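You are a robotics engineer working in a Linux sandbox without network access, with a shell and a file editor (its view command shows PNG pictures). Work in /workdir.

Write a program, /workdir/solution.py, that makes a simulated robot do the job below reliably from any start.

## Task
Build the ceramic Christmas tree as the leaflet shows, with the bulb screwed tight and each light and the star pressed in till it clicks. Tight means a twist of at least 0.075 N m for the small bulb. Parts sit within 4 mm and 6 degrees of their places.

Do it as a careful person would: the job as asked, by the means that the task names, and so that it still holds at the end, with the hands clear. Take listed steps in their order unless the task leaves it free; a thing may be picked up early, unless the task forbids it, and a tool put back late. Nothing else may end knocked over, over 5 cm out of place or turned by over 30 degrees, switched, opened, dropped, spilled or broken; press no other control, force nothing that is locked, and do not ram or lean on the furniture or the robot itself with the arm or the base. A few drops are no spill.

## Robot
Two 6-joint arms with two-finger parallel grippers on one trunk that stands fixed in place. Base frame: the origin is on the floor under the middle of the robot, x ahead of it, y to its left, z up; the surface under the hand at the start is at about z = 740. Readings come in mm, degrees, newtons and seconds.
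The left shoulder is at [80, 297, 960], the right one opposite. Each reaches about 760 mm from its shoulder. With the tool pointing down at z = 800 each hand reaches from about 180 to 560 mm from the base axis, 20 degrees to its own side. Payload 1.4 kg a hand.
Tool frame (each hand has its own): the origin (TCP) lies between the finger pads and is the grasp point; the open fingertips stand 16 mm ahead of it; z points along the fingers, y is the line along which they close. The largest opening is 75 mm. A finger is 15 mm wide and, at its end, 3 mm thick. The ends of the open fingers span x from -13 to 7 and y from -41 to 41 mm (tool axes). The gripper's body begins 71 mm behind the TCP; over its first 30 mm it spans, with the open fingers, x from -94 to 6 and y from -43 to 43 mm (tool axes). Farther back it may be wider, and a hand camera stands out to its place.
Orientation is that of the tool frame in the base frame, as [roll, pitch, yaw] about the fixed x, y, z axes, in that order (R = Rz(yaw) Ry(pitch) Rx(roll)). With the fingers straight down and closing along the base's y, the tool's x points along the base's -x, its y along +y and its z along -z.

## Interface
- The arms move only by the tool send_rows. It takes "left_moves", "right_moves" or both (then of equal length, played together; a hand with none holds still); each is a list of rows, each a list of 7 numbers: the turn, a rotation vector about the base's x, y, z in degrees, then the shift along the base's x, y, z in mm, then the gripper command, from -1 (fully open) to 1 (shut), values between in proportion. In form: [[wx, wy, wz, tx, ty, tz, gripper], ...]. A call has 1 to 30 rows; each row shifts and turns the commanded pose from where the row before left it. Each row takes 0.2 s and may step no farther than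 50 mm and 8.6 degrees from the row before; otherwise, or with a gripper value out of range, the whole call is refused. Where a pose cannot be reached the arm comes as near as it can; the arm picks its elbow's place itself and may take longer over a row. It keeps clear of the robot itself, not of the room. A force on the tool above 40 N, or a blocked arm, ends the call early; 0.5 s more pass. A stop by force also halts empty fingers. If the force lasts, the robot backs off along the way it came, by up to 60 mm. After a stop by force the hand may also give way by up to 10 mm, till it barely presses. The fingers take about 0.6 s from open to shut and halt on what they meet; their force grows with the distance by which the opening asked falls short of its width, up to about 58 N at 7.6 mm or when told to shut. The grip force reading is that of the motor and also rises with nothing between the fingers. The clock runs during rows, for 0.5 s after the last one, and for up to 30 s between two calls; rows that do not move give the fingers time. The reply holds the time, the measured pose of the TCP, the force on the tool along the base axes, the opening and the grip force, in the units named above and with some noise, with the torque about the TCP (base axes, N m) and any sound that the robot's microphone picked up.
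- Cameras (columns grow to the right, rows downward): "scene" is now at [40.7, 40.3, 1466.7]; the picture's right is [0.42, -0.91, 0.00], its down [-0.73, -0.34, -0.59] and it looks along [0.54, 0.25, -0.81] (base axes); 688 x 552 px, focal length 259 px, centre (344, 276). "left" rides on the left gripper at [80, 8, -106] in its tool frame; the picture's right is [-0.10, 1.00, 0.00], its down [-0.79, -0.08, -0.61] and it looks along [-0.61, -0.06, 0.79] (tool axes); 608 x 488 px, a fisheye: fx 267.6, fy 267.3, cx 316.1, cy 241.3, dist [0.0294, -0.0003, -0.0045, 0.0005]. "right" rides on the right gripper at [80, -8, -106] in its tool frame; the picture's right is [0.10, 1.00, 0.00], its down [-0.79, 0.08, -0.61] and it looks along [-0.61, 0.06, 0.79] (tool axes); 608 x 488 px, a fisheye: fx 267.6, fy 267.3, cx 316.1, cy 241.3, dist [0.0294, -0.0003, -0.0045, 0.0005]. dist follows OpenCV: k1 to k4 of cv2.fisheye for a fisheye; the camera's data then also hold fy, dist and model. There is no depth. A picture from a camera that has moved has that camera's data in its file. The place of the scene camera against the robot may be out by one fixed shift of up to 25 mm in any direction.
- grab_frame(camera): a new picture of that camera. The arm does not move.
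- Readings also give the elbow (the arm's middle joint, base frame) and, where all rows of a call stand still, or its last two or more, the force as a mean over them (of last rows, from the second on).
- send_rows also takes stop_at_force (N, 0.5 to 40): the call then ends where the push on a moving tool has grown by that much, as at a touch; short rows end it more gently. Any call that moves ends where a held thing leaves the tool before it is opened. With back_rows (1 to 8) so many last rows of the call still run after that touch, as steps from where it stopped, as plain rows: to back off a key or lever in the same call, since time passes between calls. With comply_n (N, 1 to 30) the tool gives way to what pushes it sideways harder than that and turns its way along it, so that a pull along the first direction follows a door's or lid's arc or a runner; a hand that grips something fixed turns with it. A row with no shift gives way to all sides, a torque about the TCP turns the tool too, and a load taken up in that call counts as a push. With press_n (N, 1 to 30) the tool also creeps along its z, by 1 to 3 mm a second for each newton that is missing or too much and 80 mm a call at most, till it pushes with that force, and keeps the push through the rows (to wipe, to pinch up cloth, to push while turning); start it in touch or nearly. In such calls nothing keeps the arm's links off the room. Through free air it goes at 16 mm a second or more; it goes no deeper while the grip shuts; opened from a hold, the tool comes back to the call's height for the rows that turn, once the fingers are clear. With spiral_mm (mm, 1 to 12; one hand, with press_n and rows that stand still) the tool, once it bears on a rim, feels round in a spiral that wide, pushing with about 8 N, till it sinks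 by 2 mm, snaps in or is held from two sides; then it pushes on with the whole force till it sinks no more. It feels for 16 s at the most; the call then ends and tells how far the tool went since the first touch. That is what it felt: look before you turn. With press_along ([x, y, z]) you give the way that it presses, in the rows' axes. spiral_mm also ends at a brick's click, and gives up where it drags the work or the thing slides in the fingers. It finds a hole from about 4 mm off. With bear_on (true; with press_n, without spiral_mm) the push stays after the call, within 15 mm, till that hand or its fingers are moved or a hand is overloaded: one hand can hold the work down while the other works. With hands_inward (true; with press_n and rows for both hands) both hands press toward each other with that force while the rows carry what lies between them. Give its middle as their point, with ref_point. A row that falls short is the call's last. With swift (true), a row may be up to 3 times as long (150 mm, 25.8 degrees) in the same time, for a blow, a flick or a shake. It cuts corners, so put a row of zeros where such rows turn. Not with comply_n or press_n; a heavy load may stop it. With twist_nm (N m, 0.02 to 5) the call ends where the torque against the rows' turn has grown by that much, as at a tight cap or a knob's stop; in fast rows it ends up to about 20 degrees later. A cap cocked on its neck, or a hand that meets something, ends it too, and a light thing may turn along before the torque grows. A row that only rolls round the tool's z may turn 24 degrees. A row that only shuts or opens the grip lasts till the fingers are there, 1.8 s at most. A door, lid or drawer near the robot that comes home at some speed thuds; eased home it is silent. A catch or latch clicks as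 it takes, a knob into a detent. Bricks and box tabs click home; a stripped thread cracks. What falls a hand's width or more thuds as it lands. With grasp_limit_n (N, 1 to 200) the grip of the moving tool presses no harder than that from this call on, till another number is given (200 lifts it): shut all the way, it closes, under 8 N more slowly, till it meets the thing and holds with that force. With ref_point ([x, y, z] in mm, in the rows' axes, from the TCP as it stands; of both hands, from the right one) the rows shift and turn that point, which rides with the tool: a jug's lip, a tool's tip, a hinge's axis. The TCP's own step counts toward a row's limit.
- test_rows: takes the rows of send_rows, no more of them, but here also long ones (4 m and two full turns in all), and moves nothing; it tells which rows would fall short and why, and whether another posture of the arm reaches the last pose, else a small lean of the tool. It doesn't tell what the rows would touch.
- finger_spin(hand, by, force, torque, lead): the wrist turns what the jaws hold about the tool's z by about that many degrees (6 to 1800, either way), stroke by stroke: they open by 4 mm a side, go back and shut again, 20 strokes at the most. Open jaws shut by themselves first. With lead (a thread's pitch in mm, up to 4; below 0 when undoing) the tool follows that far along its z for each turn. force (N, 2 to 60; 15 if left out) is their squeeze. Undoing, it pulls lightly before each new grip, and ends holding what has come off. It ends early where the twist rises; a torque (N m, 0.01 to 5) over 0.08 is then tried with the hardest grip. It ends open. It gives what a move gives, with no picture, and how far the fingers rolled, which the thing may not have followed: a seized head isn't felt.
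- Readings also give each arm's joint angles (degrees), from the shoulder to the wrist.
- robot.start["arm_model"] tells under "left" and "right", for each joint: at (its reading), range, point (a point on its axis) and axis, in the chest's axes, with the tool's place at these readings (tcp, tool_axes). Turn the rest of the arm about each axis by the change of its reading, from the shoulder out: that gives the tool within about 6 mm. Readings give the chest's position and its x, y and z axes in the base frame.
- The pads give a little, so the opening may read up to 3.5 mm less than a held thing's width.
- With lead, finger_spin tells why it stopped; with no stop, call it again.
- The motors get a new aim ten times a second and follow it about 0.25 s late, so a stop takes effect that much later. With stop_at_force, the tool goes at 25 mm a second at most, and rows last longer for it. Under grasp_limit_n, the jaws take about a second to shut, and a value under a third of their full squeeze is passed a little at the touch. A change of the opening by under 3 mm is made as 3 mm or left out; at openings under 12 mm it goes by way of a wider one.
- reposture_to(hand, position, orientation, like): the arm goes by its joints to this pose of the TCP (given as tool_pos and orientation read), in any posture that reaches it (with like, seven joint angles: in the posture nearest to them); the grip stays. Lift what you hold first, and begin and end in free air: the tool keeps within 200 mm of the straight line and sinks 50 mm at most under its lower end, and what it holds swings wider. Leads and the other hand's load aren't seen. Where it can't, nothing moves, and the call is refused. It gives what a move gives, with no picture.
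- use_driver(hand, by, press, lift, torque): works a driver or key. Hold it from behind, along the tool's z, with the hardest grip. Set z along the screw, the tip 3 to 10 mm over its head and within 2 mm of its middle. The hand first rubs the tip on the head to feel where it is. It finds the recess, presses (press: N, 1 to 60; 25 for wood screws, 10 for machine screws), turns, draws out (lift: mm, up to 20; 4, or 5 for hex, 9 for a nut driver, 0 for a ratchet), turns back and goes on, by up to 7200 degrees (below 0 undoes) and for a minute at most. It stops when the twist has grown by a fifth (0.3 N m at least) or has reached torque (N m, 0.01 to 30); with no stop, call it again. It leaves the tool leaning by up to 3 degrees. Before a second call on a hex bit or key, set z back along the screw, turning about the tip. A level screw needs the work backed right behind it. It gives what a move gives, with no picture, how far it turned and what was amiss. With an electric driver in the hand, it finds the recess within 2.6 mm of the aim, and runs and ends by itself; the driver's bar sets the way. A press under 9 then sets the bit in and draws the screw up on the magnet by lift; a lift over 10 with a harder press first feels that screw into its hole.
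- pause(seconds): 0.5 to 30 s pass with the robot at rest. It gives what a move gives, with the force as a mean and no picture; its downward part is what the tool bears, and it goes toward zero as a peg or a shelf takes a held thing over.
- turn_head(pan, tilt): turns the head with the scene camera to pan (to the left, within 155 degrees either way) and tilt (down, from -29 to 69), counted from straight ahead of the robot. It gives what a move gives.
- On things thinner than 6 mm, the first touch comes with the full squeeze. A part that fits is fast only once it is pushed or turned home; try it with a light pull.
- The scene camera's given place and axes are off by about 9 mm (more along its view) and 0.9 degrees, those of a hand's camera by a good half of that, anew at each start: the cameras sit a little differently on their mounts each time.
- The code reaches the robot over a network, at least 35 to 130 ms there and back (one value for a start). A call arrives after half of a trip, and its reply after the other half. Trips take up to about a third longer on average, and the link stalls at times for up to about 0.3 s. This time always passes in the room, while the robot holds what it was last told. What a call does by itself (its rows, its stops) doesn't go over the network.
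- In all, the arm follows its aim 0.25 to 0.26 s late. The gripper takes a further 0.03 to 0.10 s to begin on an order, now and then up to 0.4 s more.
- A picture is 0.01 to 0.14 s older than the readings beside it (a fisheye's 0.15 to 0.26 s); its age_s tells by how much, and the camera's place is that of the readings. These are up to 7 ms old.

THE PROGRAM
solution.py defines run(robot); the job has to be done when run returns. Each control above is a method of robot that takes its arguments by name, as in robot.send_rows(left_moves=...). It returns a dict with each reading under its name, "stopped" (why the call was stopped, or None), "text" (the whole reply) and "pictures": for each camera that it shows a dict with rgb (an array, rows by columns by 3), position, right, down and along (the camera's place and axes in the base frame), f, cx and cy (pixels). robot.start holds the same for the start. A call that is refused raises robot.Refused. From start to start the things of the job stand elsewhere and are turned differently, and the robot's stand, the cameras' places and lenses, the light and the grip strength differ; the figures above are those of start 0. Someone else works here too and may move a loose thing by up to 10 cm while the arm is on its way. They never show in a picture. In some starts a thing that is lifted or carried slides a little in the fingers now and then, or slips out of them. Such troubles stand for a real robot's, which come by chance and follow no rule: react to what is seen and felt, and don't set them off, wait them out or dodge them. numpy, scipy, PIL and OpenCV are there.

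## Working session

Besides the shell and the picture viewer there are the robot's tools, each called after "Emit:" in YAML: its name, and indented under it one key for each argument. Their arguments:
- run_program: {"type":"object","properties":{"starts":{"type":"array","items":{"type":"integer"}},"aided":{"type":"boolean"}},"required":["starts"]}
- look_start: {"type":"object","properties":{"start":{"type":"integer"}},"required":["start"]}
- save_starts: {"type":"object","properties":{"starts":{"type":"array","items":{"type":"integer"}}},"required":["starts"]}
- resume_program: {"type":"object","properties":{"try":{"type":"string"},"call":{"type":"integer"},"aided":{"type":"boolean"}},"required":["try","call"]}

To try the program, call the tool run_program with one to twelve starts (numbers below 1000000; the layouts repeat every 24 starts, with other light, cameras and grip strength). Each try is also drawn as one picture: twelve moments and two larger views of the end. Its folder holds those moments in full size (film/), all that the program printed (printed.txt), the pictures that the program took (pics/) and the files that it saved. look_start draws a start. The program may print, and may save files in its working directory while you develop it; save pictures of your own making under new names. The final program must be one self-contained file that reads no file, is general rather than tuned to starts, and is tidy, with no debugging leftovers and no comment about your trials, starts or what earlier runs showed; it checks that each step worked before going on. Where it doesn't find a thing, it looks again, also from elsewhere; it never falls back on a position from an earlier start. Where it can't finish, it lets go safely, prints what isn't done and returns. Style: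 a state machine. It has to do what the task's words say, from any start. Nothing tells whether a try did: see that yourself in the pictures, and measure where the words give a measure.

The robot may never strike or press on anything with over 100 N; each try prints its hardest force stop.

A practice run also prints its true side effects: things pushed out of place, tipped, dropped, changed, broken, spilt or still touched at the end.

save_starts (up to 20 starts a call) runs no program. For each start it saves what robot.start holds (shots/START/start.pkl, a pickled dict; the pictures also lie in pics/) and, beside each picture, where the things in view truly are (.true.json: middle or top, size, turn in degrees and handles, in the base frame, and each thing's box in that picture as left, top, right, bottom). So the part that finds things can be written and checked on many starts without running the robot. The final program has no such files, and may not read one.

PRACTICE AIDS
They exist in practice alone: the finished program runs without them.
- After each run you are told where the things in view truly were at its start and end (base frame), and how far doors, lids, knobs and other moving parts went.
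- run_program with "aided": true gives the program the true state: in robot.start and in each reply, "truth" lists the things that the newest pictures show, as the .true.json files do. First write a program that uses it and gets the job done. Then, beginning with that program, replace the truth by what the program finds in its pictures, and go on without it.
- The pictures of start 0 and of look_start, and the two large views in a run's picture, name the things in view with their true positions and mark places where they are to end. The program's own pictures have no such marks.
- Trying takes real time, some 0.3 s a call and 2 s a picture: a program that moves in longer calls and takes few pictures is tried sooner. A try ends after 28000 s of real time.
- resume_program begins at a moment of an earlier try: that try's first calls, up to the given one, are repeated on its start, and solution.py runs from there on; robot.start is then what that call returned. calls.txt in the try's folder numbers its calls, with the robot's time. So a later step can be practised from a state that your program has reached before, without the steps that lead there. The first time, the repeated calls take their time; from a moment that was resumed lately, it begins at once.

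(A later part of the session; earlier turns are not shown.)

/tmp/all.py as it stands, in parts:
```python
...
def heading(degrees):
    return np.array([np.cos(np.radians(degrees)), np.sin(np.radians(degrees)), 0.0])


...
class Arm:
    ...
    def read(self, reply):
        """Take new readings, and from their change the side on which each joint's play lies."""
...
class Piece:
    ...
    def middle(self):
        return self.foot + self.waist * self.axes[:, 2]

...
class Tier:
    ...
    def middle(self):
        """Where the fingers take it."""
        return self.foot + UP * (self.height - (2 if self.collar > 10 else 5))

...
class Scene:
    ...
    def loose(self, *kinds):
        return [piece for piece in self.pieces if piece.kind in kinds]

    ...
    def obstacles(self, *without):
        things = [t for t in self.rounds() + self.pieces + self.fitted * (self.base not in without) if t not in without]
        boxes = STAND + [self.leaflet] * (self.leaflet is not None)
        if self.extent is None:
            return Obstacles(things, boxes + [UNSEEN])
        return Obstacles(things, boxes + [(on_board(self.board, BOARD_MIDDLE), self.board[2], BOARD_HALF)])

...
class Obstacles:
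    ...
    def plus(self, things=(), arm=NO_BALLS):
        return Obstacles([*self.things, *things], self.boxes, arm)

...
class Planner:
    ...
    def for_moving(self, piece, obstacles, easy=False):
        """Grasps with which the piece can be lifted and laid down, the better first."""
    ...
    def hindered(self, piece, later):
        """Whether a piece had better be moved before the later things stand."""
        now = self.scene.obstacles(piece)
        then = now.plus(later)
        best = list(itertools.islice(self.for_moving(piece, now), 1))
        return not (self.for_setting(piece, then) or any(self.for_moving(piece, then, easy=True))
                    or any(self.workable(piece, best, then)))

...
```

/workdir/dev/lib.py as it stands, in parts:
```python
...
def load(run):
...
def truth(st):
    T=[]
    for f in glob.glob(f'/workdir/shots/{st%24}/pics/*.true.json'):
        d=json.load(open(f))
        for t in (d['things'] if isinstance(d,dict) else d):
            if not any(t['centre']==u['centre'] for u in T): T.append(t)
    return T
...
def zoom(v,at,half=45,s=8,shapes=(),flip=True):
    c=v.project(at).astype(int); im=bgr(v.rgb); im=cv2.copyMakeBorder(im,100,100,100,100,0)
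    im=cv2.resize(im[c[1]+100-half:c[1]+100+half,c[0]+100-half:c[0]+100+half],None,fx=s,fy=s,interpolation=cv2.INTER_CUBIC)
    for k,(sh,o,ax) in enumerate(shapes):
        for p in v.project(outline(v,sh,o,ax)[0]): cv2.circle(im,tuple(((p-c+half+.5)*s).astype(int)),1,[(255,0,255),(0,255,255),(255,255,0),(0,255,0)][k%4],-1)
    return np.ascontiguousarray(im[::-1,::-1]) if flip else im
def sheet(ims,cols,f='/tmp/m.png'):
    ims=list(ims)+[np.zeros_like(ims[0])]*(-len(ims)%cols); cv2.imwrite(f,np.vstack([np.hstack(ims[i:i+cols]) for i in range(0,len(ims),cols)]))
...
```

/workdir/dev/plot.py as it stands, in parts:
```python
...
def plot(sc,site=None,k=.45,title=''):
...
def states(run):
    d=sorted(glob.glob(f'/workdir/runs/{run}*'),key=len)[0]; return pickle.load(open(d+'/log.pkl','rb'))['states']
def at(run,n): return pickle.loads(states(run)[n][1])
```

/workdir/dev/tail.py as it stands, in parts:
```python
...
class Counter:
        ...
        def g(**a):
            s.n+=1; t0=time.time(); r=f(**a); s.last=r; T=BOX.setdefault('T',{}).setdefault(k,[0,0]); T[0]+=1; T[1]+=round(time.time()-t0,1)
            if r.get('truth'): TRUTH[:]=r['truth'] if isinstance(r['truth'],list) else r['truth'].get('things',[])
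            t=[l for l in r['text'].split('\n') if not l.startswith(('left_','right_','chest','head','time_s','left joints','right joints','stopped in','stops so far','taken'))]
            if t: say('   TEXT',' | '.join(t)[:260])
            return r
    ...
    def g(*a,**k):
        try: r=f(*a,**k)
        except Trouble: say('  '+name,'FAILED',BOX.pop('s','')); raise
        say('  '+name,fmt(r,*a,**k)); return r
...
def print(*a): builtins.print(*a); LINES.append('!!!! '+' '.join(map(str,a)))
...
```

View /tmp/m.png

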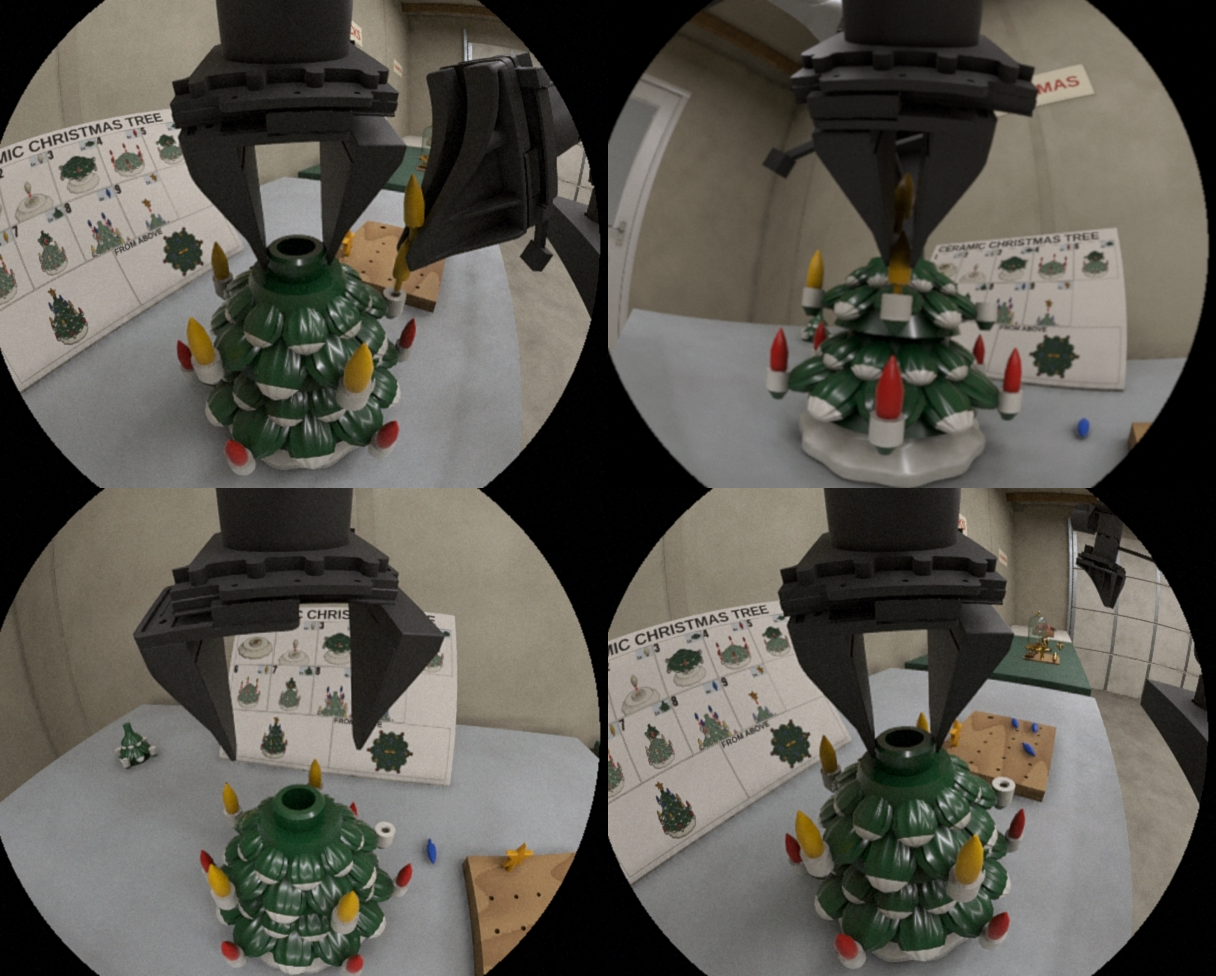

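```bash
cd /workdir/dev; grep -n 'yellow light' ../runs/047_start201/log.txt | cut -c1-170 | head -8;  cat > t.py <<'EOF'
from plot import *
b,V,S=load('047_start201')
last=None
for e in V.entries:
    if e['n']<710:
        y=[(t['centre'][:2]) for t in e['truth'] if 'yellow' in t['name'] and t['centre'][0]<380 and -260<t['centre'][1]<-50]
        if y and y!=last: print(e['n'],e['state'],y); last=y
c=np.array([435,-105,764.])
sheet([zoom(V.at(684),[320,-97,746],70,3)]+[zoom(V.at(n),c,70,3) for n in (704,761,790,842,862)],3)
EOF
python3 t.py
```

```text
436: 617  take yellow light [ 335.4 -345.5  745.9] right -23 -35 28.7
438: 620   again yellow light True [ 332.8 -342.4  745.9] d [-2.6  3.1  0. ] yaw -22.3 0.7 [([344.0, -340.0, 746.0], -22.0, 90, [740.0, 752.0])]
456: 639  take yellow light [ 558.8 -196.2  745.9] right 53 10 28.7
458: 642   again yellow light True [ 560.3 -197.2  745.9] d [ 1.4 -1.   0. ] yaw 53.1 0.0 [([567.0, -190.0, 746.0], 144.0, 90, [738.0, 754.0])]
472: 658  take yellow light [ 443.8 -115.2  764.2] right -64 -35 28.7
474: 661   again yellow light True [ 444.2 -117.2  764.2] d [ 0.4 -2.   0. ] yaw -64.5 -0.2 [([452.0, -113.0, 765.0], 26.0, 90, [757.0, 773.0])]
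492: 680  take yellow light [319.2 -97.8 745.9] right 10 10 28.7
494: 683   again yellow light True [317.7 -96.4 745.9] d [-1.6  1.4  0. ] yaw -170.3 -0.6 [([324.0, -92.0, 746.0], 101.0, 90, [738.0, 754.0])]
7 calibrate [[334.0, -214.0], [325.0, -94.0]]
477 present [[341.0, -104.0], [324.0, -92.0]]
```

View /tmp/m.png

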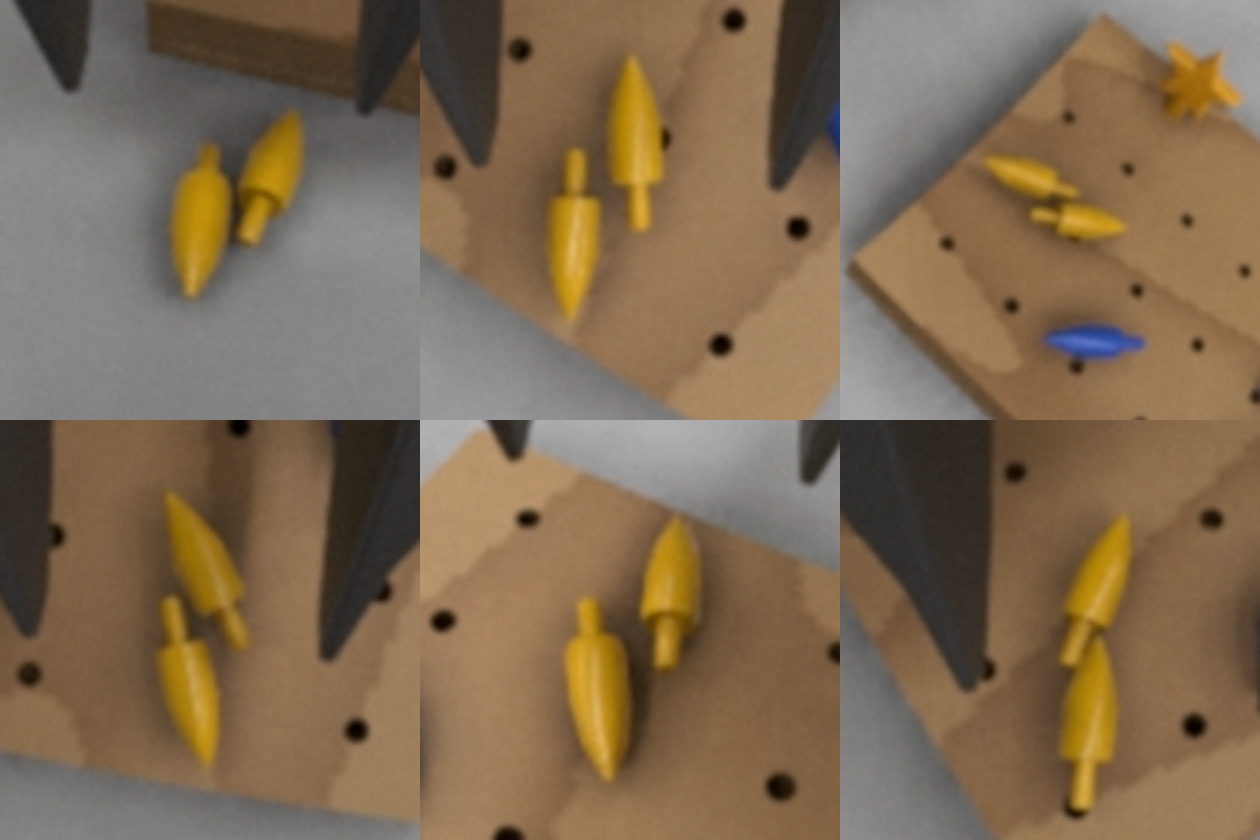

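```bash
cd /workdir/dev; L=../runs/047_start207/log.txt; grep -n '!!!!\|thud' $L | cut -c1-100 | head -9; grep 'yellow light' $L | cut -c1-150 | head -24; cat > t.py <<'EOF'
from plot import *
S=states('047_start207'); ks=[k for k in S if k!='end']
ims=[]
for k in [ks[1],[k for k in ks if S[k][0]=='set_bulb'][0],[k for k in ks if S[k][0]=='stack'][-1],ks[-1]]:
    b=at('047_start207',k); ims.append(plot(b.scene,b.site,title=str(k)+S[k][0]))
sheet(ims,2)
EOF
python3 t.py
```

```text
48:!!!! clear: the blue light has left the fingers
101:!!!! clear: the red light lies farther off than was thought
126:!!!! clear: the blue light lies otherwise than was thought
152:!!!! set_bulb: the bulb lies otherwise than was thought
157:!!!! set_bulb: the bulb lies otherwise than was thought
334:!!!! light: the red light does not find its way in
714:!!!! present: no yellow light lies so that it can be taken
723:!!!! present: no yellow light lies so that it can be taken
732:!!!! present: no yellow light lies so that it can be taken
  69  take yellow light [416.3 119.5 745.9] left 13 10 28.7
  71   again yellow light True [415.2 120.3 745.9] d [-1.   0.7  0. ] yaw 12.1 -1.1 [([428.0, 117.0, 746.0], 13.0, 90, [740.0, 752.0])]
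  90  take yellow light [387.8 227.9 745.9] left 53 35 28.7
  93   again yellow light True [387.6 229.3 745.9] d [-0.3  1.4  0. ] yaw -127.7 -0.2 [([400.0, 224.0, 746.0], -127.0, 90, [740.0, 752.0])]
 166   again yellow light True [664.5   7.6 745.9] d [2.8 1.2 0. ] yaw 52.5 0.9 [([674.0, 5.0, 746.0], 52.0, 90, [740.0, 752.0])]
 170   again yellow light True [650.4  14.1 745.9] d [-14.2   6.5   0. ] yaw 58.2 5.7 [([661.0, 13.0, 746.0], 149.0, 90, [737.0, 754.0])]
 173   again yellow light True [648.2  19.6 745.9] d [-2.2  5.4  0. ] yaw 58.1 -0.1 [([661.0, 13.0, 746.0], 149.0, 90, [737.0, 754.0])]
 177   again yellow light True [638.8  22.2 745.9] d [-9.4  2.7  0. ] yaw 61.7 3.6 [([649.0, 20.0, 746.0], -27.0, 90, [739.0, 753.0])]
 799  take yellow light [ 345.3 -106.6  745.9] right -56 -25 28.7
 802   again yellow light True [ 345.5 -105.8  745.9] d [0.2 0.8 0. ] yaw -56.0 0.3 [([357.0, -109.0, 746.0], 34.0, 90, [739.0, 753.0])]
 837  take yellow light [ 334.4 -273.8  745.9] right -126 -35 28.7
 840   again yellow light True [ 335.6 -272.9  745.9] d [1.2 0.9 0. ] yaw -126.0 -0.5 [([346.0, -277.0, 746.0], -126.0, 90, [740.0, 752.0])]
 872  take yellow light [ 440.7 -185.2  764.2] right 106 -25 28.7
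 876   again yellow light True [ 435.4 -183.1  764.2] d [-5.3  2.2  0. ] yaw 105.5 -0.7 [([446.0, -187.0, 765.0], -164.0, 90, [756.0, 773.0])]
 895  take yellow light [365.1  59.2 745.9] left 13 25 28.7
 899   again yellow light True [366.   57.2 745.9] d [ 0.9 -2.   0. ] yaw 13.5 0.6 [([378.0, 55.0, 746.0], 14.0, 90, [740.0, 752.0])]
 916  take yellow light [444.2 -98.6 764.2] right -62 -35 28.7
 919   again yellow light True [443.6 -94.5 764.2] d [-0.6  4.1  0. ] yaw -61.7 0.7 [([458.0, -99.0, 765.0], 28.0, 90, [757.0, 773.0])]
!!!! present: no yellow light lies so that it can be taken
!!!! present: no yellow light lies so that it can be taken
!!!! present: no yellow light lies so that it can be taken
!!!! present: no yellow light lies so that it can be taken
!!!! present: no yellow light lies so that it can be taken
!!!! present: no yellow light lies so that it can be taken
```

View /tmp/m.png

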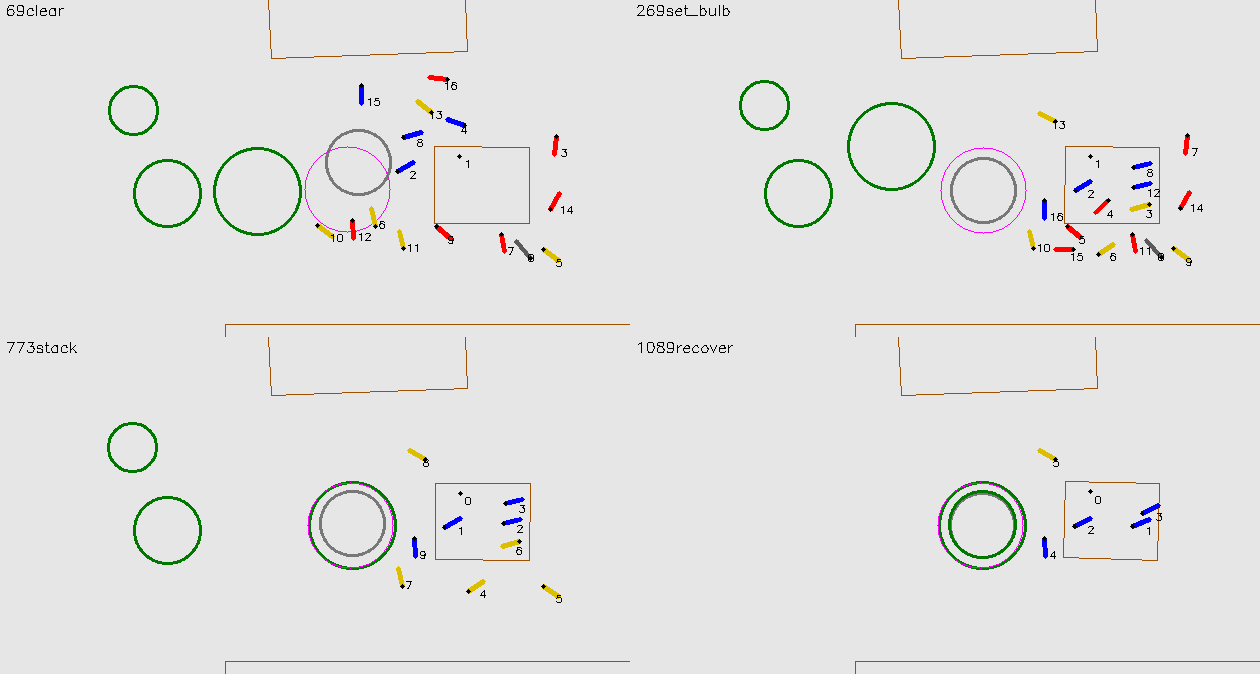

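```bash
cd /workdir/dev; cat > t.py <<'EOF'
from plot import *
for n in range(0,24,3):
    T=truth(n); SC=pickle.load(open('scenes.pkl','rb')); sc=SC[n][0]
    for t in T:
        if 'leaf' in t['name']:
            top,yaw,half=sc.leaflet; c=np.array(t['centre']); 
            print(n,t['centre'],t['size'],t['yaw'],t.get('tilt'),'| box',top.round(),yaw,half.round(),'front-to-centre',round((c-top)@heading(yaw)+134))
b=at('047_start207',269); P=b.planner; p=[p for p in b.scene.loose('yellow') if p.middle[0]>600][0]
tree=[t.at(b.site,3) for t in b.scene.tiers]; now=b.scene.obstacles(p)
print([(g.arm.name,round(g.yaw),g.pitch,g.gap,g.slide) for g in P.for_moving(p,now)][:5],[(g.arm.name,round(g.yaw),g.pitch,g.gap,g.slide) for g in P.for_moving(p,now.plus(tree[:2]))][:5],P.hindered(p,tree[:2]))
b=at('047_start200',165); P=b.planner; p=[p for p in b.scene.loose('blue') if p.middle[0]>600][0]
tree=[t.at(b.site,3) for t in b.scene.tiers]; now=b.scene.obstacles(p)
print([(g.arm.name,round(g.yaw),g.pitch,g.gap,g.slide) for g in P.for_moving(p,now)][:5],[(g.arm.name,round(g.yaw),g.pitch,g.gap,g.slide) for g in P.for_moving(p,now.plus(tree))][:5],P.hindered(p,tree))
EOF
python3 t.py; sed -n 88,150p ../runs/047_start207/log.txt | cut -c1-160
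```

```text
[] [] True
[('left', 112, -35, 24.7, 7), ('left', 112, -35, 24.7, 0), ('left', 112, -35, 24.7, 7), ('left', 112, -35, 24.7, -7), ('left', 112, -35, 16.0, -14)] [('left', 112, -35, 24.7, 7), ('left', 112, -35, 24.7, 0), ('left', 112, -35, 24.7, 7), ('left', 112, -35, 24.7, -7), ('left', 112, -35, 16.0, -14)] False
 201   descend r at [721.5 -28.3 755. ] err [-0.5 -0.8  0.5] F [-2.8 -1.9  0.4]
 204   again red light True [695.8 -35.9 745.9] d [-13.3  -7.6   0. ] yaw 102.6 10.8 [([708.0, -39.0, 746.0], 13.0, 90, [738.0, 754.0])]
 205   jaws r 0 -> 0.0 (43 N) F [ 0.3 -0.3 -1.4]
 207   again red light True [691.6 -35.4 745.9] d [-4.2  0.5  0. ] yaw 102.6 -0.1 [([708.0, -39.0, 746.0], 13.0, 90, [738.0, 754.0])]
 208   descend r at [707.  -34.5 755. ] err [0.1 0.8 1.1] F [-3.6 -1.6  1.6]
 211   again red light True [680.7 -40.  745.9] d [-11.   -4.6   0. ] yaw 104.4 1.8 [([693.0, -44.0, 746.0], -165.0, 90, [738.0, 754.0])]
 212   jaws r 0 -> 0.0 (43 N) F [ 1.4 -0.6 -0.9]
 214   again red light True [675.5 -37.1 745.9] d [-5.1  2.9  0. ] yaw 104.4 0.0 [([693.0, -44.0, 746.0], -165.0, 90, [738.0, 754.0])]
 215   descend r at [691.9 -38.5 755. ] err [-0.7  0.4  0.2] F [-1.8 -0.3  1.8]
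 218   again red light True [665.4 -44.  745.9] d [-10.1  -6.9   0. ] yaw 105.8 1.4 [([678.0, -48.0, 746.0], -164.0, 90, [739.0, 753.0])]
 218  take red light [665.4 -44.  745.9] left 316 50 27.7
 220   jaws l 50 -> 50.3 (0 N) F [ 0.7 -0.5  0.2]
 222   again red light True [671.2 -46.  745.9] d [ 5.8 -2.   0. ] yaw 106.5 0.8 [([678.0, -48.0, 746.0], -164.0, 90, [739.0, 753.0])]
!!!! clear: the red light lies farther off than was thought
 222 == choose t None real 735
 222 == plan t None real 735
 222 == clear t None real 736
 223   jaws r 0 -> 0.0 (44 N) F [ 0.2 -1.3  0. ]
 227   again red light True [663.6 -41.8 745.9] d [-7.6  4.2  0. ] yaw 106.0 -0.6 [([678.0, -48.0, 746.0], -164.0, 90, [739.0, 753.0])]
 228   descend r at [682.4 -44.5 755. ] err [-0.4  1.5  0.3] F [-2.2 -0.7  1.4]
 231   again red light True [650.4 -48.4 745.9] d [-13.2  -6.6   0. ] yaw 106.8 0.8 [([663.0, -53.0, 746.0], 17.0, 90, [737.0, 754.0])]
 231 == shift t None real 776
 231  take base [537.2 153.2 785. ] left -17 20 75
 232   jaws l 75 -> 75.0 (0 N) F [ 0.1 -1.1 -0.6]
 234   again base True [538.9 153.8 785. ] d [1.8 0.5 0. ] yaw 0.0 0.0 [([550.0, 150.0, 763.0], -90.0, 0, [740.0, 787.0])]
 235   descend l at [535.7 154.8 794.4] err [-2.9  1.6 -1.4] F [ 0.9 -1.7  4.6]
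 236   jaws l 0 -> 52.3 (56 N) F [ 0.4 -1.   6.3]
 237   lift l gap 52.3 F [-0.5 -0.1 -9.3]
 239   descend l at [471.8 167.2 810.9] err [ 4.8 -1.6  3.7] F [-0.9 -0.8 -6.5]
 240   descend l at [471.8 167.2 792.9] err [ 2.6 -0.7  1. ] F [-0.1 -0.1 -7.4]
 241   drive l [0. 0. 0.] 1 at [478.8 164.5 784.6] F [-1.3  0.1 -3.6] [([493.0, 160.0, 764.0], -91.0, 1, [740.0, 789.0])]
 242   drive l [0. 0. 0.] 3 at [478.4 164.9 783.8] F [ 0.2 -0.9 -0.6] [([493.0, 160.0, 764.0], -91.0, 1, [740.0, 788.0])]
 243   drive l [0. 0. 0.] 0 at [478.5 163.7 784.3] F [-1.8  0.4 -2.2] [([493.0, 160.0, 764.0], -91.0, 0, [740.0, 788.0])]
 243   stand [477.2 165.2 740. ] high 0.9
 244   jaws l 75 -> 75.0 (0 N) F [-0.2 -0.6 -0.2]
 245 == clear t 557.7 real 806
 245  take blue light [689.8 145.8 745.9] left -30 45 27.7
 247   again blue light True [692.7 148.7 745.9] d [3.  2.9 0. ] yaw -178.1 -178.1 [([700.0, 145.0, 746.0], -178.0, 90, [740.0, 752.0])]
!!!! clear: the blue light lies otherwise than was thought
 247 == choose t None real 812
 247 == plan t None real 812
 247 == clear t None real 814
 247  take red light [650.4 -48.4 745.9] left 317 50 27.7
 250   again red light True [652.4 -46.9 745.9] d [2.  1.5 0. ] yaw 108.0 1.2 [([663.0, -53.0, 746.0], 17.0, 90, [737.0, 754.0])]
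 251   jaws l 27.7 -> 27.7 (0 N) F [ 1.7 -1.6 -1.1]
 252   descend l at [646.1 -41.2 755. ] err [ 0.4  0.5 -0.6] F [ 0.  -0.1  0.3]
 253   jaws l 0 -> 10.3 (56 N) F [-2.7  1.7  1.7]
 254   lift l gap 10.3 F [ 3.1 -1.4 -0.7]
 256   descend l at [345.1  -8.7 756. ] err [-0.1  1.6 -0.8] F [-0.1 -0.1  1.4]
 257   jaws l 27.7 -> 27.3 (0 N) F [-1.8  1.2  1.2]
 258  take blue light [692.7 148.7 745.9] left 17 50 24.7
 259   jaws l 50 -> 50.2 (0 N) F [ 0.6 -0.7 -0.5]
 261   again blue light True [689.6 149.8 745.9] d [-3.2  1.2  0. ] yaw -177.6 0.4 [([700.0, 145.0, 746.0], -178.0, 90, [740.0, 752.0])]
 262   jaws l 24.7 -> 24.2 (0 N) F [-2.5  0.4  0.3]
 263   descend l at [688.5 147.6 755. ] err [ 0.3 -1.   1.5] F [-0.1 -0.5  2.3]
 264   jaws l 0 -> 10.4 (56 N) F [-2.4  1.1  2.2]
 265   lift l gap 10.7 F [ 2.7 -1.2 -0.9]
 267   descend l at [433.7  27.9 756. ] err [-0.2  3.3 -1.1] F [-2.6  1.3  3.9]
 268   jaws l 24.7 -> 24.4 (0 N) F [-3.   1.9  4.5]
 269 == choose t 618.0 real 893
 269 == set_bulb t 618.0 real 893
 269  take bulb [ 346.5 -213.2  751. ] right 42 10 39.0
 270   jaws r 50 -> 50.1 (0 N) F [-0.7  0.4 -0.8]
```

```bash
cd /workdir/dev; cat > takes.py <<'EOF'
import re,glob,sys,numpy as np,collections
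rows=[]
for f in sorted(sum([glob.glob(f'/workdir/runs/{b}_start*/log.txt') for b in sys.argv[1:]],[])):
    L=open(f).read().split('\n')
    for i,l in enumerate(L):
        m=re.match(r'\s*(\d+)  take (\w+(?: light)?) \[(.*?)\] (\w+) (-?\d+) (-?\d+) ([\d.]+)',l)
        if not m or m[2] in('large','middle','small','base'): continue
        d=None;g=None;yaw=None;res='ok'
        for k in L[i+1:i+9]:
            if ' take ' in k: break
            if 'again' in k and yaw is None: yaw=float(re.search(r'yaw (-?[\d.]+)',k)[1])
            if 'descend' in k and d is None and g is None: d=[float(x) for x in re.findall(r'-?\d+\.?\d*',k.split('err')[1])]
            if re.search(r'jaws . 0 ->',k) and g is None: g=float(k.split('->')[1].split()[0])
            if k.startswith('!!!!'): res=k[5:70]; break
        if g is not None and d: rows.append((f.split('/')[3][4:],int(m[1]),m[2],[round(float(x)) for x in m[3].split()],m[4],round((int(m[5])-yaw+90)%180-90) if yaw is not None else None,int(m[6]),float(m[7]),d[2],d[5],g,res))
print(len(rows))
for r in rows:
    if r[-1]!='ok' or (r[3][2]<768 and (abs(r[5])>20 or r[6]>=45)) : print(*r)
for k in('light','bulb','star'): print(k,np.percentile([r[10] for r in rows if k in r[2] and r[-1]=='ok'],[0,1,5,50,95,99,100]))
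ly=[r for r in rows if 'light' in r[2] and r[3][2]<768]
print('Fz',np.percentile([r[9] for r in ly],[1,5,25,50,75,95,99]),'errz',np.percentile([r[8] for r in ly],[1,5,25,50,75,95,99]))
EOF
python3 takes.py 046 047
```

```text
675
start168 421 red light [600, -21, 746] right -89 45 56.0 2.3 0.1 39.2 ok
start168 471 red light [668, -132, 746] right -1 45 28.7 2.3 0.5 10.1 ok
start173 80 yellow light [583, 129, 746] left 0 25 28.7 -0.4 1.0 10.4 clear: the left arm was stopped: stopped in row 15 (left hand): t
start175 70 yellow light [480, 31, 746] left 33 10 27.7 0.3 0.5 10.9 ok
start175 293 red light [610, -121, 746] right -90 25 56.0 0.4 0.6 39.4 ok
start175 380 red light [622, -31, 746] right -90 45 56.0 0.0 6.8 39.2 ok
start178 313 red light [348, -143, 764] right 1 -35 28.7 -0.6 3.3 10.6 light: the right arm was stopped: stopped in row 24 (right hand):
start178 466 red light [350, -96, 764] right 0 -35 28.7 -0.6 3.3 10.4 light: the right arm was stopped: stopped in row 4 (right hand): 
start178 589 yellow light [231, -115, 746] right 0 -25 28.7 -1.0 3.4 10.4 light: the right arm was stopped: stopped in row 11 (right hand):
start178 790 yellow light [628, -70, 746] right 0 45 28.7 0.9 -0.3 10.6 ok
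start179 744 yellow light [596, 105, 746] right -29 45 27.7 -0.9 3.7 0.0 light: the yellow light is not well in the fingers
start180 691 red light [653, -170, 746] right -89 35 56.0 -1.0 2.0 39.2 ok
start184 767 yellow light [628, 4, 746] right 90 45 56.0 -0.1 2.1 39.2 ok
start186 79 yellow light [623, -38, 746] right -90 35 56.0 1.1 0.6 39.3 ok
start186 854 blue light [582, 0, 746] right -90 35 56.0 -1.3 1.5 39.3 ok
start189 755 yellow light [409, -359, 746] right 1 10 28.7 1.0 0.9 10.1 light: the right arm was stopped: stopped in row 4 (right hand): 
start189 1042 blue light [599, 167, 746] left 1 45 28.7 -0.6 7.1 10.1 ok
start191 91 blue light [689, 74, 746] left 89 50 56.0 1.6 0.6 0.0 clear: the blue light is not well in the fingers
start191 141 blue light [689, 86, 746] left 89 50 56.0 1.8 0.8 4.0 ok
start191 151 red light [686, -51, 746] right 90 45 56.0 -1.2 2.1 39.2 ok
start200 337 red light [304, -255, 746] right 0 -35 28.7 1.5 7.4 10.6 light: the right arm was stopped: stopped in row 10 (right hand):
start200 829 yellow light [608, -24, 746] right -90 35 56.0 1.7 1.6 39.0 ok
start200 1134 blue light [645, 256, 746] left 29 50 27.7 1.7 0.0 0.0 present: the blue light is not well in the fingers
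start201 129 blue light [631, 0, 746] right 89 45 56.0 -0.5 7.0 39.3 ok
start201 139 blue light [632, 94, 746] left 0 45 28.7 0.1 3.0 10.4 ok
start201 340 red light [311, -281, 746] right 1 -25 28.7 0.6 4.5 10.4 light: the right arm was stopped: stopped in row 6 (right hand): 
start202 664 yellow light [630, -72, 746] right -1 45 28.7 -0.2 1.7 10.4 ok
start203 640 yellow light [597, 108, 746] right 0 50 21.7 3.2 0.3 10.5 ok
start203 739 blue light [559, -97, 746] left 0 45 28.7 -1.3 0.2 10.2 ok
start204 405 red light [654, -169, 746] right -89 35 56.0 3.2 1.0 39.2 ok
start204 856 blue light [346, 33, 746] left 90 10 56.0 0.9 0.8 39.2 ok
start205 92 red light [623, 154, 746] left -90 35 56.0 -0.3 5.1 39.3 ok
start205 110 blue light [692, 22, 746] left 89 50 56.0 1.5 3.5 39.3 ok
start205 371 red light [377, 121, 746] left 14 45 24.7 -0.0 2.8 10.7 ok
start205 701 yellow light [650, -141, 746] right 30 35 27.7 0.9 4.1 10.5 ok
start205 853 blue light [677, 283, 746] left 0 45 28.7 1.6 0.0 10.4 ok
start206 70 red light [437, 98, 746] left 14 45 24.7 -0.2 7.4 10.3 ok
start206 81 red light [593, 203, 746] left -15 45 24.7 0.5 1.5 10.6 ok
start206 102 yellow light [679, 36, 746] left 89 50 56.0 0.1 1.1 39.0 ok
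start206 375 red light [636, 43, 746] left 1 45 28.7 -1.3 1.6 10.6 ok
start206 419 red light [660, 159, 746] left 1 45 28.7 0.8 0.6 10.3 ok
start206 623 yellow light [656, 106, 746] left 1 45 28.7 -1.0 6.1 10.6 ok
start207 112 blue light [600, 34, 746] right 90 45 56.0 -1.9 0.9 2.9 clear: the blue light has left the fingers
start207 152 blue light [628, 39, 746] right 89 45 56.0 0.4 1.3 39.3 ok
start207 177 blue light [628, -63, 746] right 0 45 28.7 -1.5 -0.3 10.7 ok
start207 247 red light [650, -48, 746] left 29 50 27.7 -0.6 0.3 10.3 ok
start207 258 blue light [693, 149, 746] left 15 50 24.7 1.5 2.3 10.4 ok
start208 639 yellow light [626, 5, 746] left 1 50 21.7 -1.0 2.3 10.6 ok
start209 101 red light [346, 99, 746] left 0 10 13.0 -0.4 1.2 10.6 clear: the red light is not well in the fingers
start209 484 red light [653, -78, 746] right -30 45 27.7 0.2 0.9 10.4 ok
start209 538 red light [657, 283, 746] left 88 50 56.0 1.5 -0.2 39.2 ok
start209 768 yellow light [668, 181, 746] left -31 50 27.7 -0.5 0.3 10.3 ok
start210 560 yellow light [625, -38, 746] left 29 45 27.7 -0.4 0.3 10.6 ok
start210 885 blue light [583, 1, 746] right -90 35 56.0 1.1 0.1 39.3 ok
start211 250 red light [597, -60, 746] right 0 -35 28.7 9.6 16.5 0.0 light: the red light is not well in the fingers
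start211 385 red light [352, -91, 746] right 0 45 28.7 0.3 6.8 10.4 ok
start211 494 red light [669, -251, 746] right -89 50 56.0 0.5 0.5 39.2 ok
start211 896 blue light [640, -196, 746] right -90 35 56.0 -0.5 7.2 39.2 ok
light [ 3.5 10.1 10.3 10.5 10.8 39.3 39.4]
bulb [20.2   20.247 20.3   20.5   20.965 22.036 22.6  ]
star [6.6   6.665 6.925 7.4   7.6   7.6   7.6  ]
Fz [-0.2    0.2    1.     2.7    4.7    7.5   10.776] errz [-1.3   -0.9   -0.2    0.4    1.     1.94   3.188]
```

```bash
cd /workdir/runs; show(){ n=$(grep -n "$2" 047_start$1/log.txt | head -1 | cut -d: -f1); echo "--- $1"; sed -n "$((n-$3)),$((n+$4))p" 047_start$1/log.txt | cut -c1-${5:-190}; }; show 201 'bulb does not stand' 26 22; show 202 'does not click' 14 8
```

```text
--- 201
  76   lift l gap 10.4 F [-1.1 -0.3 -0.9]
  78   descend l at [ 397.3 -151.8  776.6] err [ 0.  -0.3  1.2] F [ 0.2 -0.8  1.6]
  79   jaws l 28.7 -> 28.3 (0 N) F [-1.1  0.7  0.6]
  80 == shift t 187.9 real 334
  80  take base [490. 101. 785.] left -25 20 75
  81   jaws l 75 -> 74.9 (0 N) F [-2.4  1.9  0.9]
  83   again base True [490.6 101.9 785. ] d [0.6 1.  0. ] yaw 0.0 0.0 [([494.0, 106.0, 763.0], 90.0, 0, [740.0, 787.0])]
  84   descend l at [487.5 103.4 794.4] err [-1.4 -1.5 -1.1] F [-1.2  1.5  0.8]
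  85   jaws l 0 -> 53.3 (60 N) F [-3.1  0.   0.9]
  86   lift l gap 53.3 F [ 0.6 -0.5 -8.7]
  88   descend l at [450.7 114.6 810.2] err [ 2.2 -0.3  2.3] F [ 0.6 -0.5 -8.1]
  89   descend l at [450.7 114.6 792.2] err [1.5 0.  0.5] F [-0.4  0.3 -7.9]
  90   drive l [0. 0. 0.] 1 at [456.4 113.  782.9] F [-0.1  0.6 -0.5] [([461.0, 116.0, 764.0], 89.0, 0, [740.0, 787.0])]
  91   drive l [0. 0. 0.] 3 at [455.9 113.2 782.3] F [-0.7  0.5  3.5] [([461.0, 116.0, 763.0], 89.0, 0, [740.0, 787.0])]
  92   drive l [0. 0. 0.] 0 at [456.7 112.9 782.6] F [-4.2  1.1  2.2] [([461.0, 116.0, 763.0], 89.0, 0, [740.0, 787.0])]
  92   stand [454. 113. 740.] high -0.1
  93   jaws l 75 -> 74.9 (0 N) F [0.4 0.6 0.1]
  94 == clear t 210.8 real 368
  94 == choose t 210.8 real 369
  94 == set_bulb t 210.8 real 369
  94 == tighten t 210.8 real 369
  96   jaws l 50 -> 49.9 (0 N) F [-1.   0.3 -0.7]
  97   again base True [456.4 112.5 785. ] d [ 2.4 -0.4  0. ] yaw -0.5 0.0 [([461.0, 116.0, 763.0], 89.0, 0, [740.0, 787.0])]
  98   descend l at [456.4 112.5 814. ] err [-0.4  0.3 -0.2] F [-1.3 -0.8  1.4]
  99   jaws l 0 -> 0.0 (11 N) F [-2.   0.8 -0.5]
  99   screw FAILED 
!!!! tighten: the bulb does not stand in its socket
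  99 == recover t 220.3 real 379
 100   jaws r 75 -> 74.9 (0 N) F [-0.2  0.5  0. ]
 102   jaws l 30 -> 29.9 (0 N) F [-2.9  1.   0. ]
 105   reset r [ 0.1  0.1 -0.1 -0.4  0.5  0.7]
 107   reset l [ 0.  -0.4  0.2 -0.2  0.   0. ]
 107 == survey t 232.8 real 391
 129 == choose t 269.6 real 451
 129 == set_bulb t 269.6 real 451
 129  take blue light [631.    0.  745.9] right 371 45 56.0
 131   again blue light True [630.1   1.6 745.9] d [-0.9  1.5  0. ] yaw 102.4 1.2 [([636.0, 8.0, 746.0], 102.0, 90, [740.0, 752.0])]
 132   jaws r 56 -> 55.9 (0 N) F [0.5 0.6 1. ]
 133   descend r at [623.1   0.  755.6] err [-0.  -2.  -0.5] F [-2.  -0.4  7. ]
 134   jaws r 0 -> 39.3 (15 N) F [1.2 0.3 0.5]
 135   lift r gap 39.3 F [-0.9 -0.6 -0.9]
 137   descend r at [ 389.7 -246.2  775. ] err [0.8 0.2 0.2] F [-0.2 -0.1  2.8]
 138   jaws r 56 -> 56.2 (0 N) F [ 0.4 -0.5  1.7]
 139  take blue light [632.2  94.2 745.9] left 318 45 28.7
 140   jaws l 50 -> 49.9 (0 N) F [-0.3 -0.2 -0.5]
 142   again blue light True [632.3  94.1 745.9] d [ 0.1 -0.1  0. ] yaw 137.5 -0.7 []
 143   jaws l 28.7 -> 29.1 (0 N) F [-1.9  0.   0.8]
 144   descend l at [627.1  98.8 755.6] err [-2.   0.9  0.1] F [-2.9  1.7  3. ]
 145   jaws l 0 -> 10.4 (60 N) F [-2.8  1.5  2.5]
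--- 202
 240   descend r at [346.4 120.3 827.7] err [-0.7  0.5  0.5] F [-0.2 -0.5  0.7]
 242   offset miss [ 2.6 -0.3 -4.6] mouth [348.2 124.4 798.2]  w [ 0.1 -0.   0.2] 0.92 | d [0.2 0.  0.1] 1.00 | r [-0.   0.1  0.7] 0.93 | r [-0.7 -0.5  0.4] 0.79
 243   descend r at [347.5 121.6 827.3] err [ 0.2 -0.9 -0.9] F [-0.7 -0.4 -0.1]
 245   offset miss [ 2.2  0.8 -3.9] mouth [348.8 123.8 796.8]  w [ 0.6 -0.5 -1.4] 0.92 | d [-0.1  0.1 -0.1] 1.00 | r [-0.  -0.  -0.3] 0.97 | r [-0.7  0.4 -0.9] 0.79
 246   descend r at [347.9 123.1 827.4] err [0.3 0.  1.3] F [-0.5  0.1  1.6]
 248   offset miss [-0.9 -0.4 -4.8] mouth [349.  123.9 798.2]  w [0.2 0.1 1.4] 0.92 | d [-0.1 -0.1  0. ] 1.00 | r [0.  0.  0.1] 0.97 | r [ 0.9 -0.5  1.1] 0.78
 249   drive r [  0.3  -0.2 -10.8] 3 at [353.2 131.7 791.8] F [-5.  -6.9 12.1] [([353.0, 134.0, 814.0], -68.0, 24, [792.0, 836.0])]
 250   depth 2.1 ['w [-0.1 -0.1 -1.9] 0.99']
 251   drive r [  0.5   0.  -11.8] 6 at [352.4 131.3 790. ] F [-4.8 -8.1 16. ] [([353.0, 135.0, 813.0], -68.0, 25, [792.0, 835.0])]
 252   depth 2.9 ['w [ 0.  -0.1 -0.8] 0.99']
 253   drive r [  0.5   0.  -14.8] 16 at [347.8 125.4 777.7] F [-2.2 -2.8 23.3] [([353.0, 135.0, 812.0], -68.0, 28, [791.0, 834.0])]
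 254   drive r [  0.5   0.  -16.8] 19 at [347.  124.7 775.3] F [-4.  -4.1 29.1] [([353.0, 135.0, 812.0], -68.0, 28, [790.0, 834.0])]
 255   drive r [  0.5   0.  -17.8] 22 at [346.  124.2 774.1] F [-3.9 -5.  31.7] [([354.0, 135.0, 812.0], -68.0, 29, [790.0, 833.0])]
 256   drive r [  0.5   0.  -19.8] 22 at [346.1 124.6 773.1] F [-2.9 -4.8 32.5] [([354.0, 135.0, 812.0], -68.0, 31, [790.0, 833.0])]
!!!! light: the red light does not click
 256 == recover t 571.6 real 904
 257   drive r [  0.5   0.  -19.8] 0 at [354.5 135.  787.9] F [ -8.5 -13.8  15.5] [([354.0, 136.0, 811.0], -68.0, 35, [790.0, 833.0])]
 258   lift r gap 10.6 F [-0.1 -0.4 -1.4]
 261   descend r at [ 353.4 -151.5  776.1] err [-1.8  2.3  2.2] F [ 0.6 -1.7  5.4]
 262   jaws r 28.7 -> 28.7 (0 N) F [ 0.7 -0.8  2.1]
 264   drive l [0. 0. 0.] 0 at [397.3 197.1 841.7] F [ 0.3 -1.   2.1] [([397.0, 202.0, 811.0], -63.0, 0, [775.0, 847.0])]
 265   jaws l 75 -> 74.5 (0 N) F [-1.3 -0.3 -0.5]
 268   reset r [-0.  -0.1  0.   0.3  0.4 -0.6]
```

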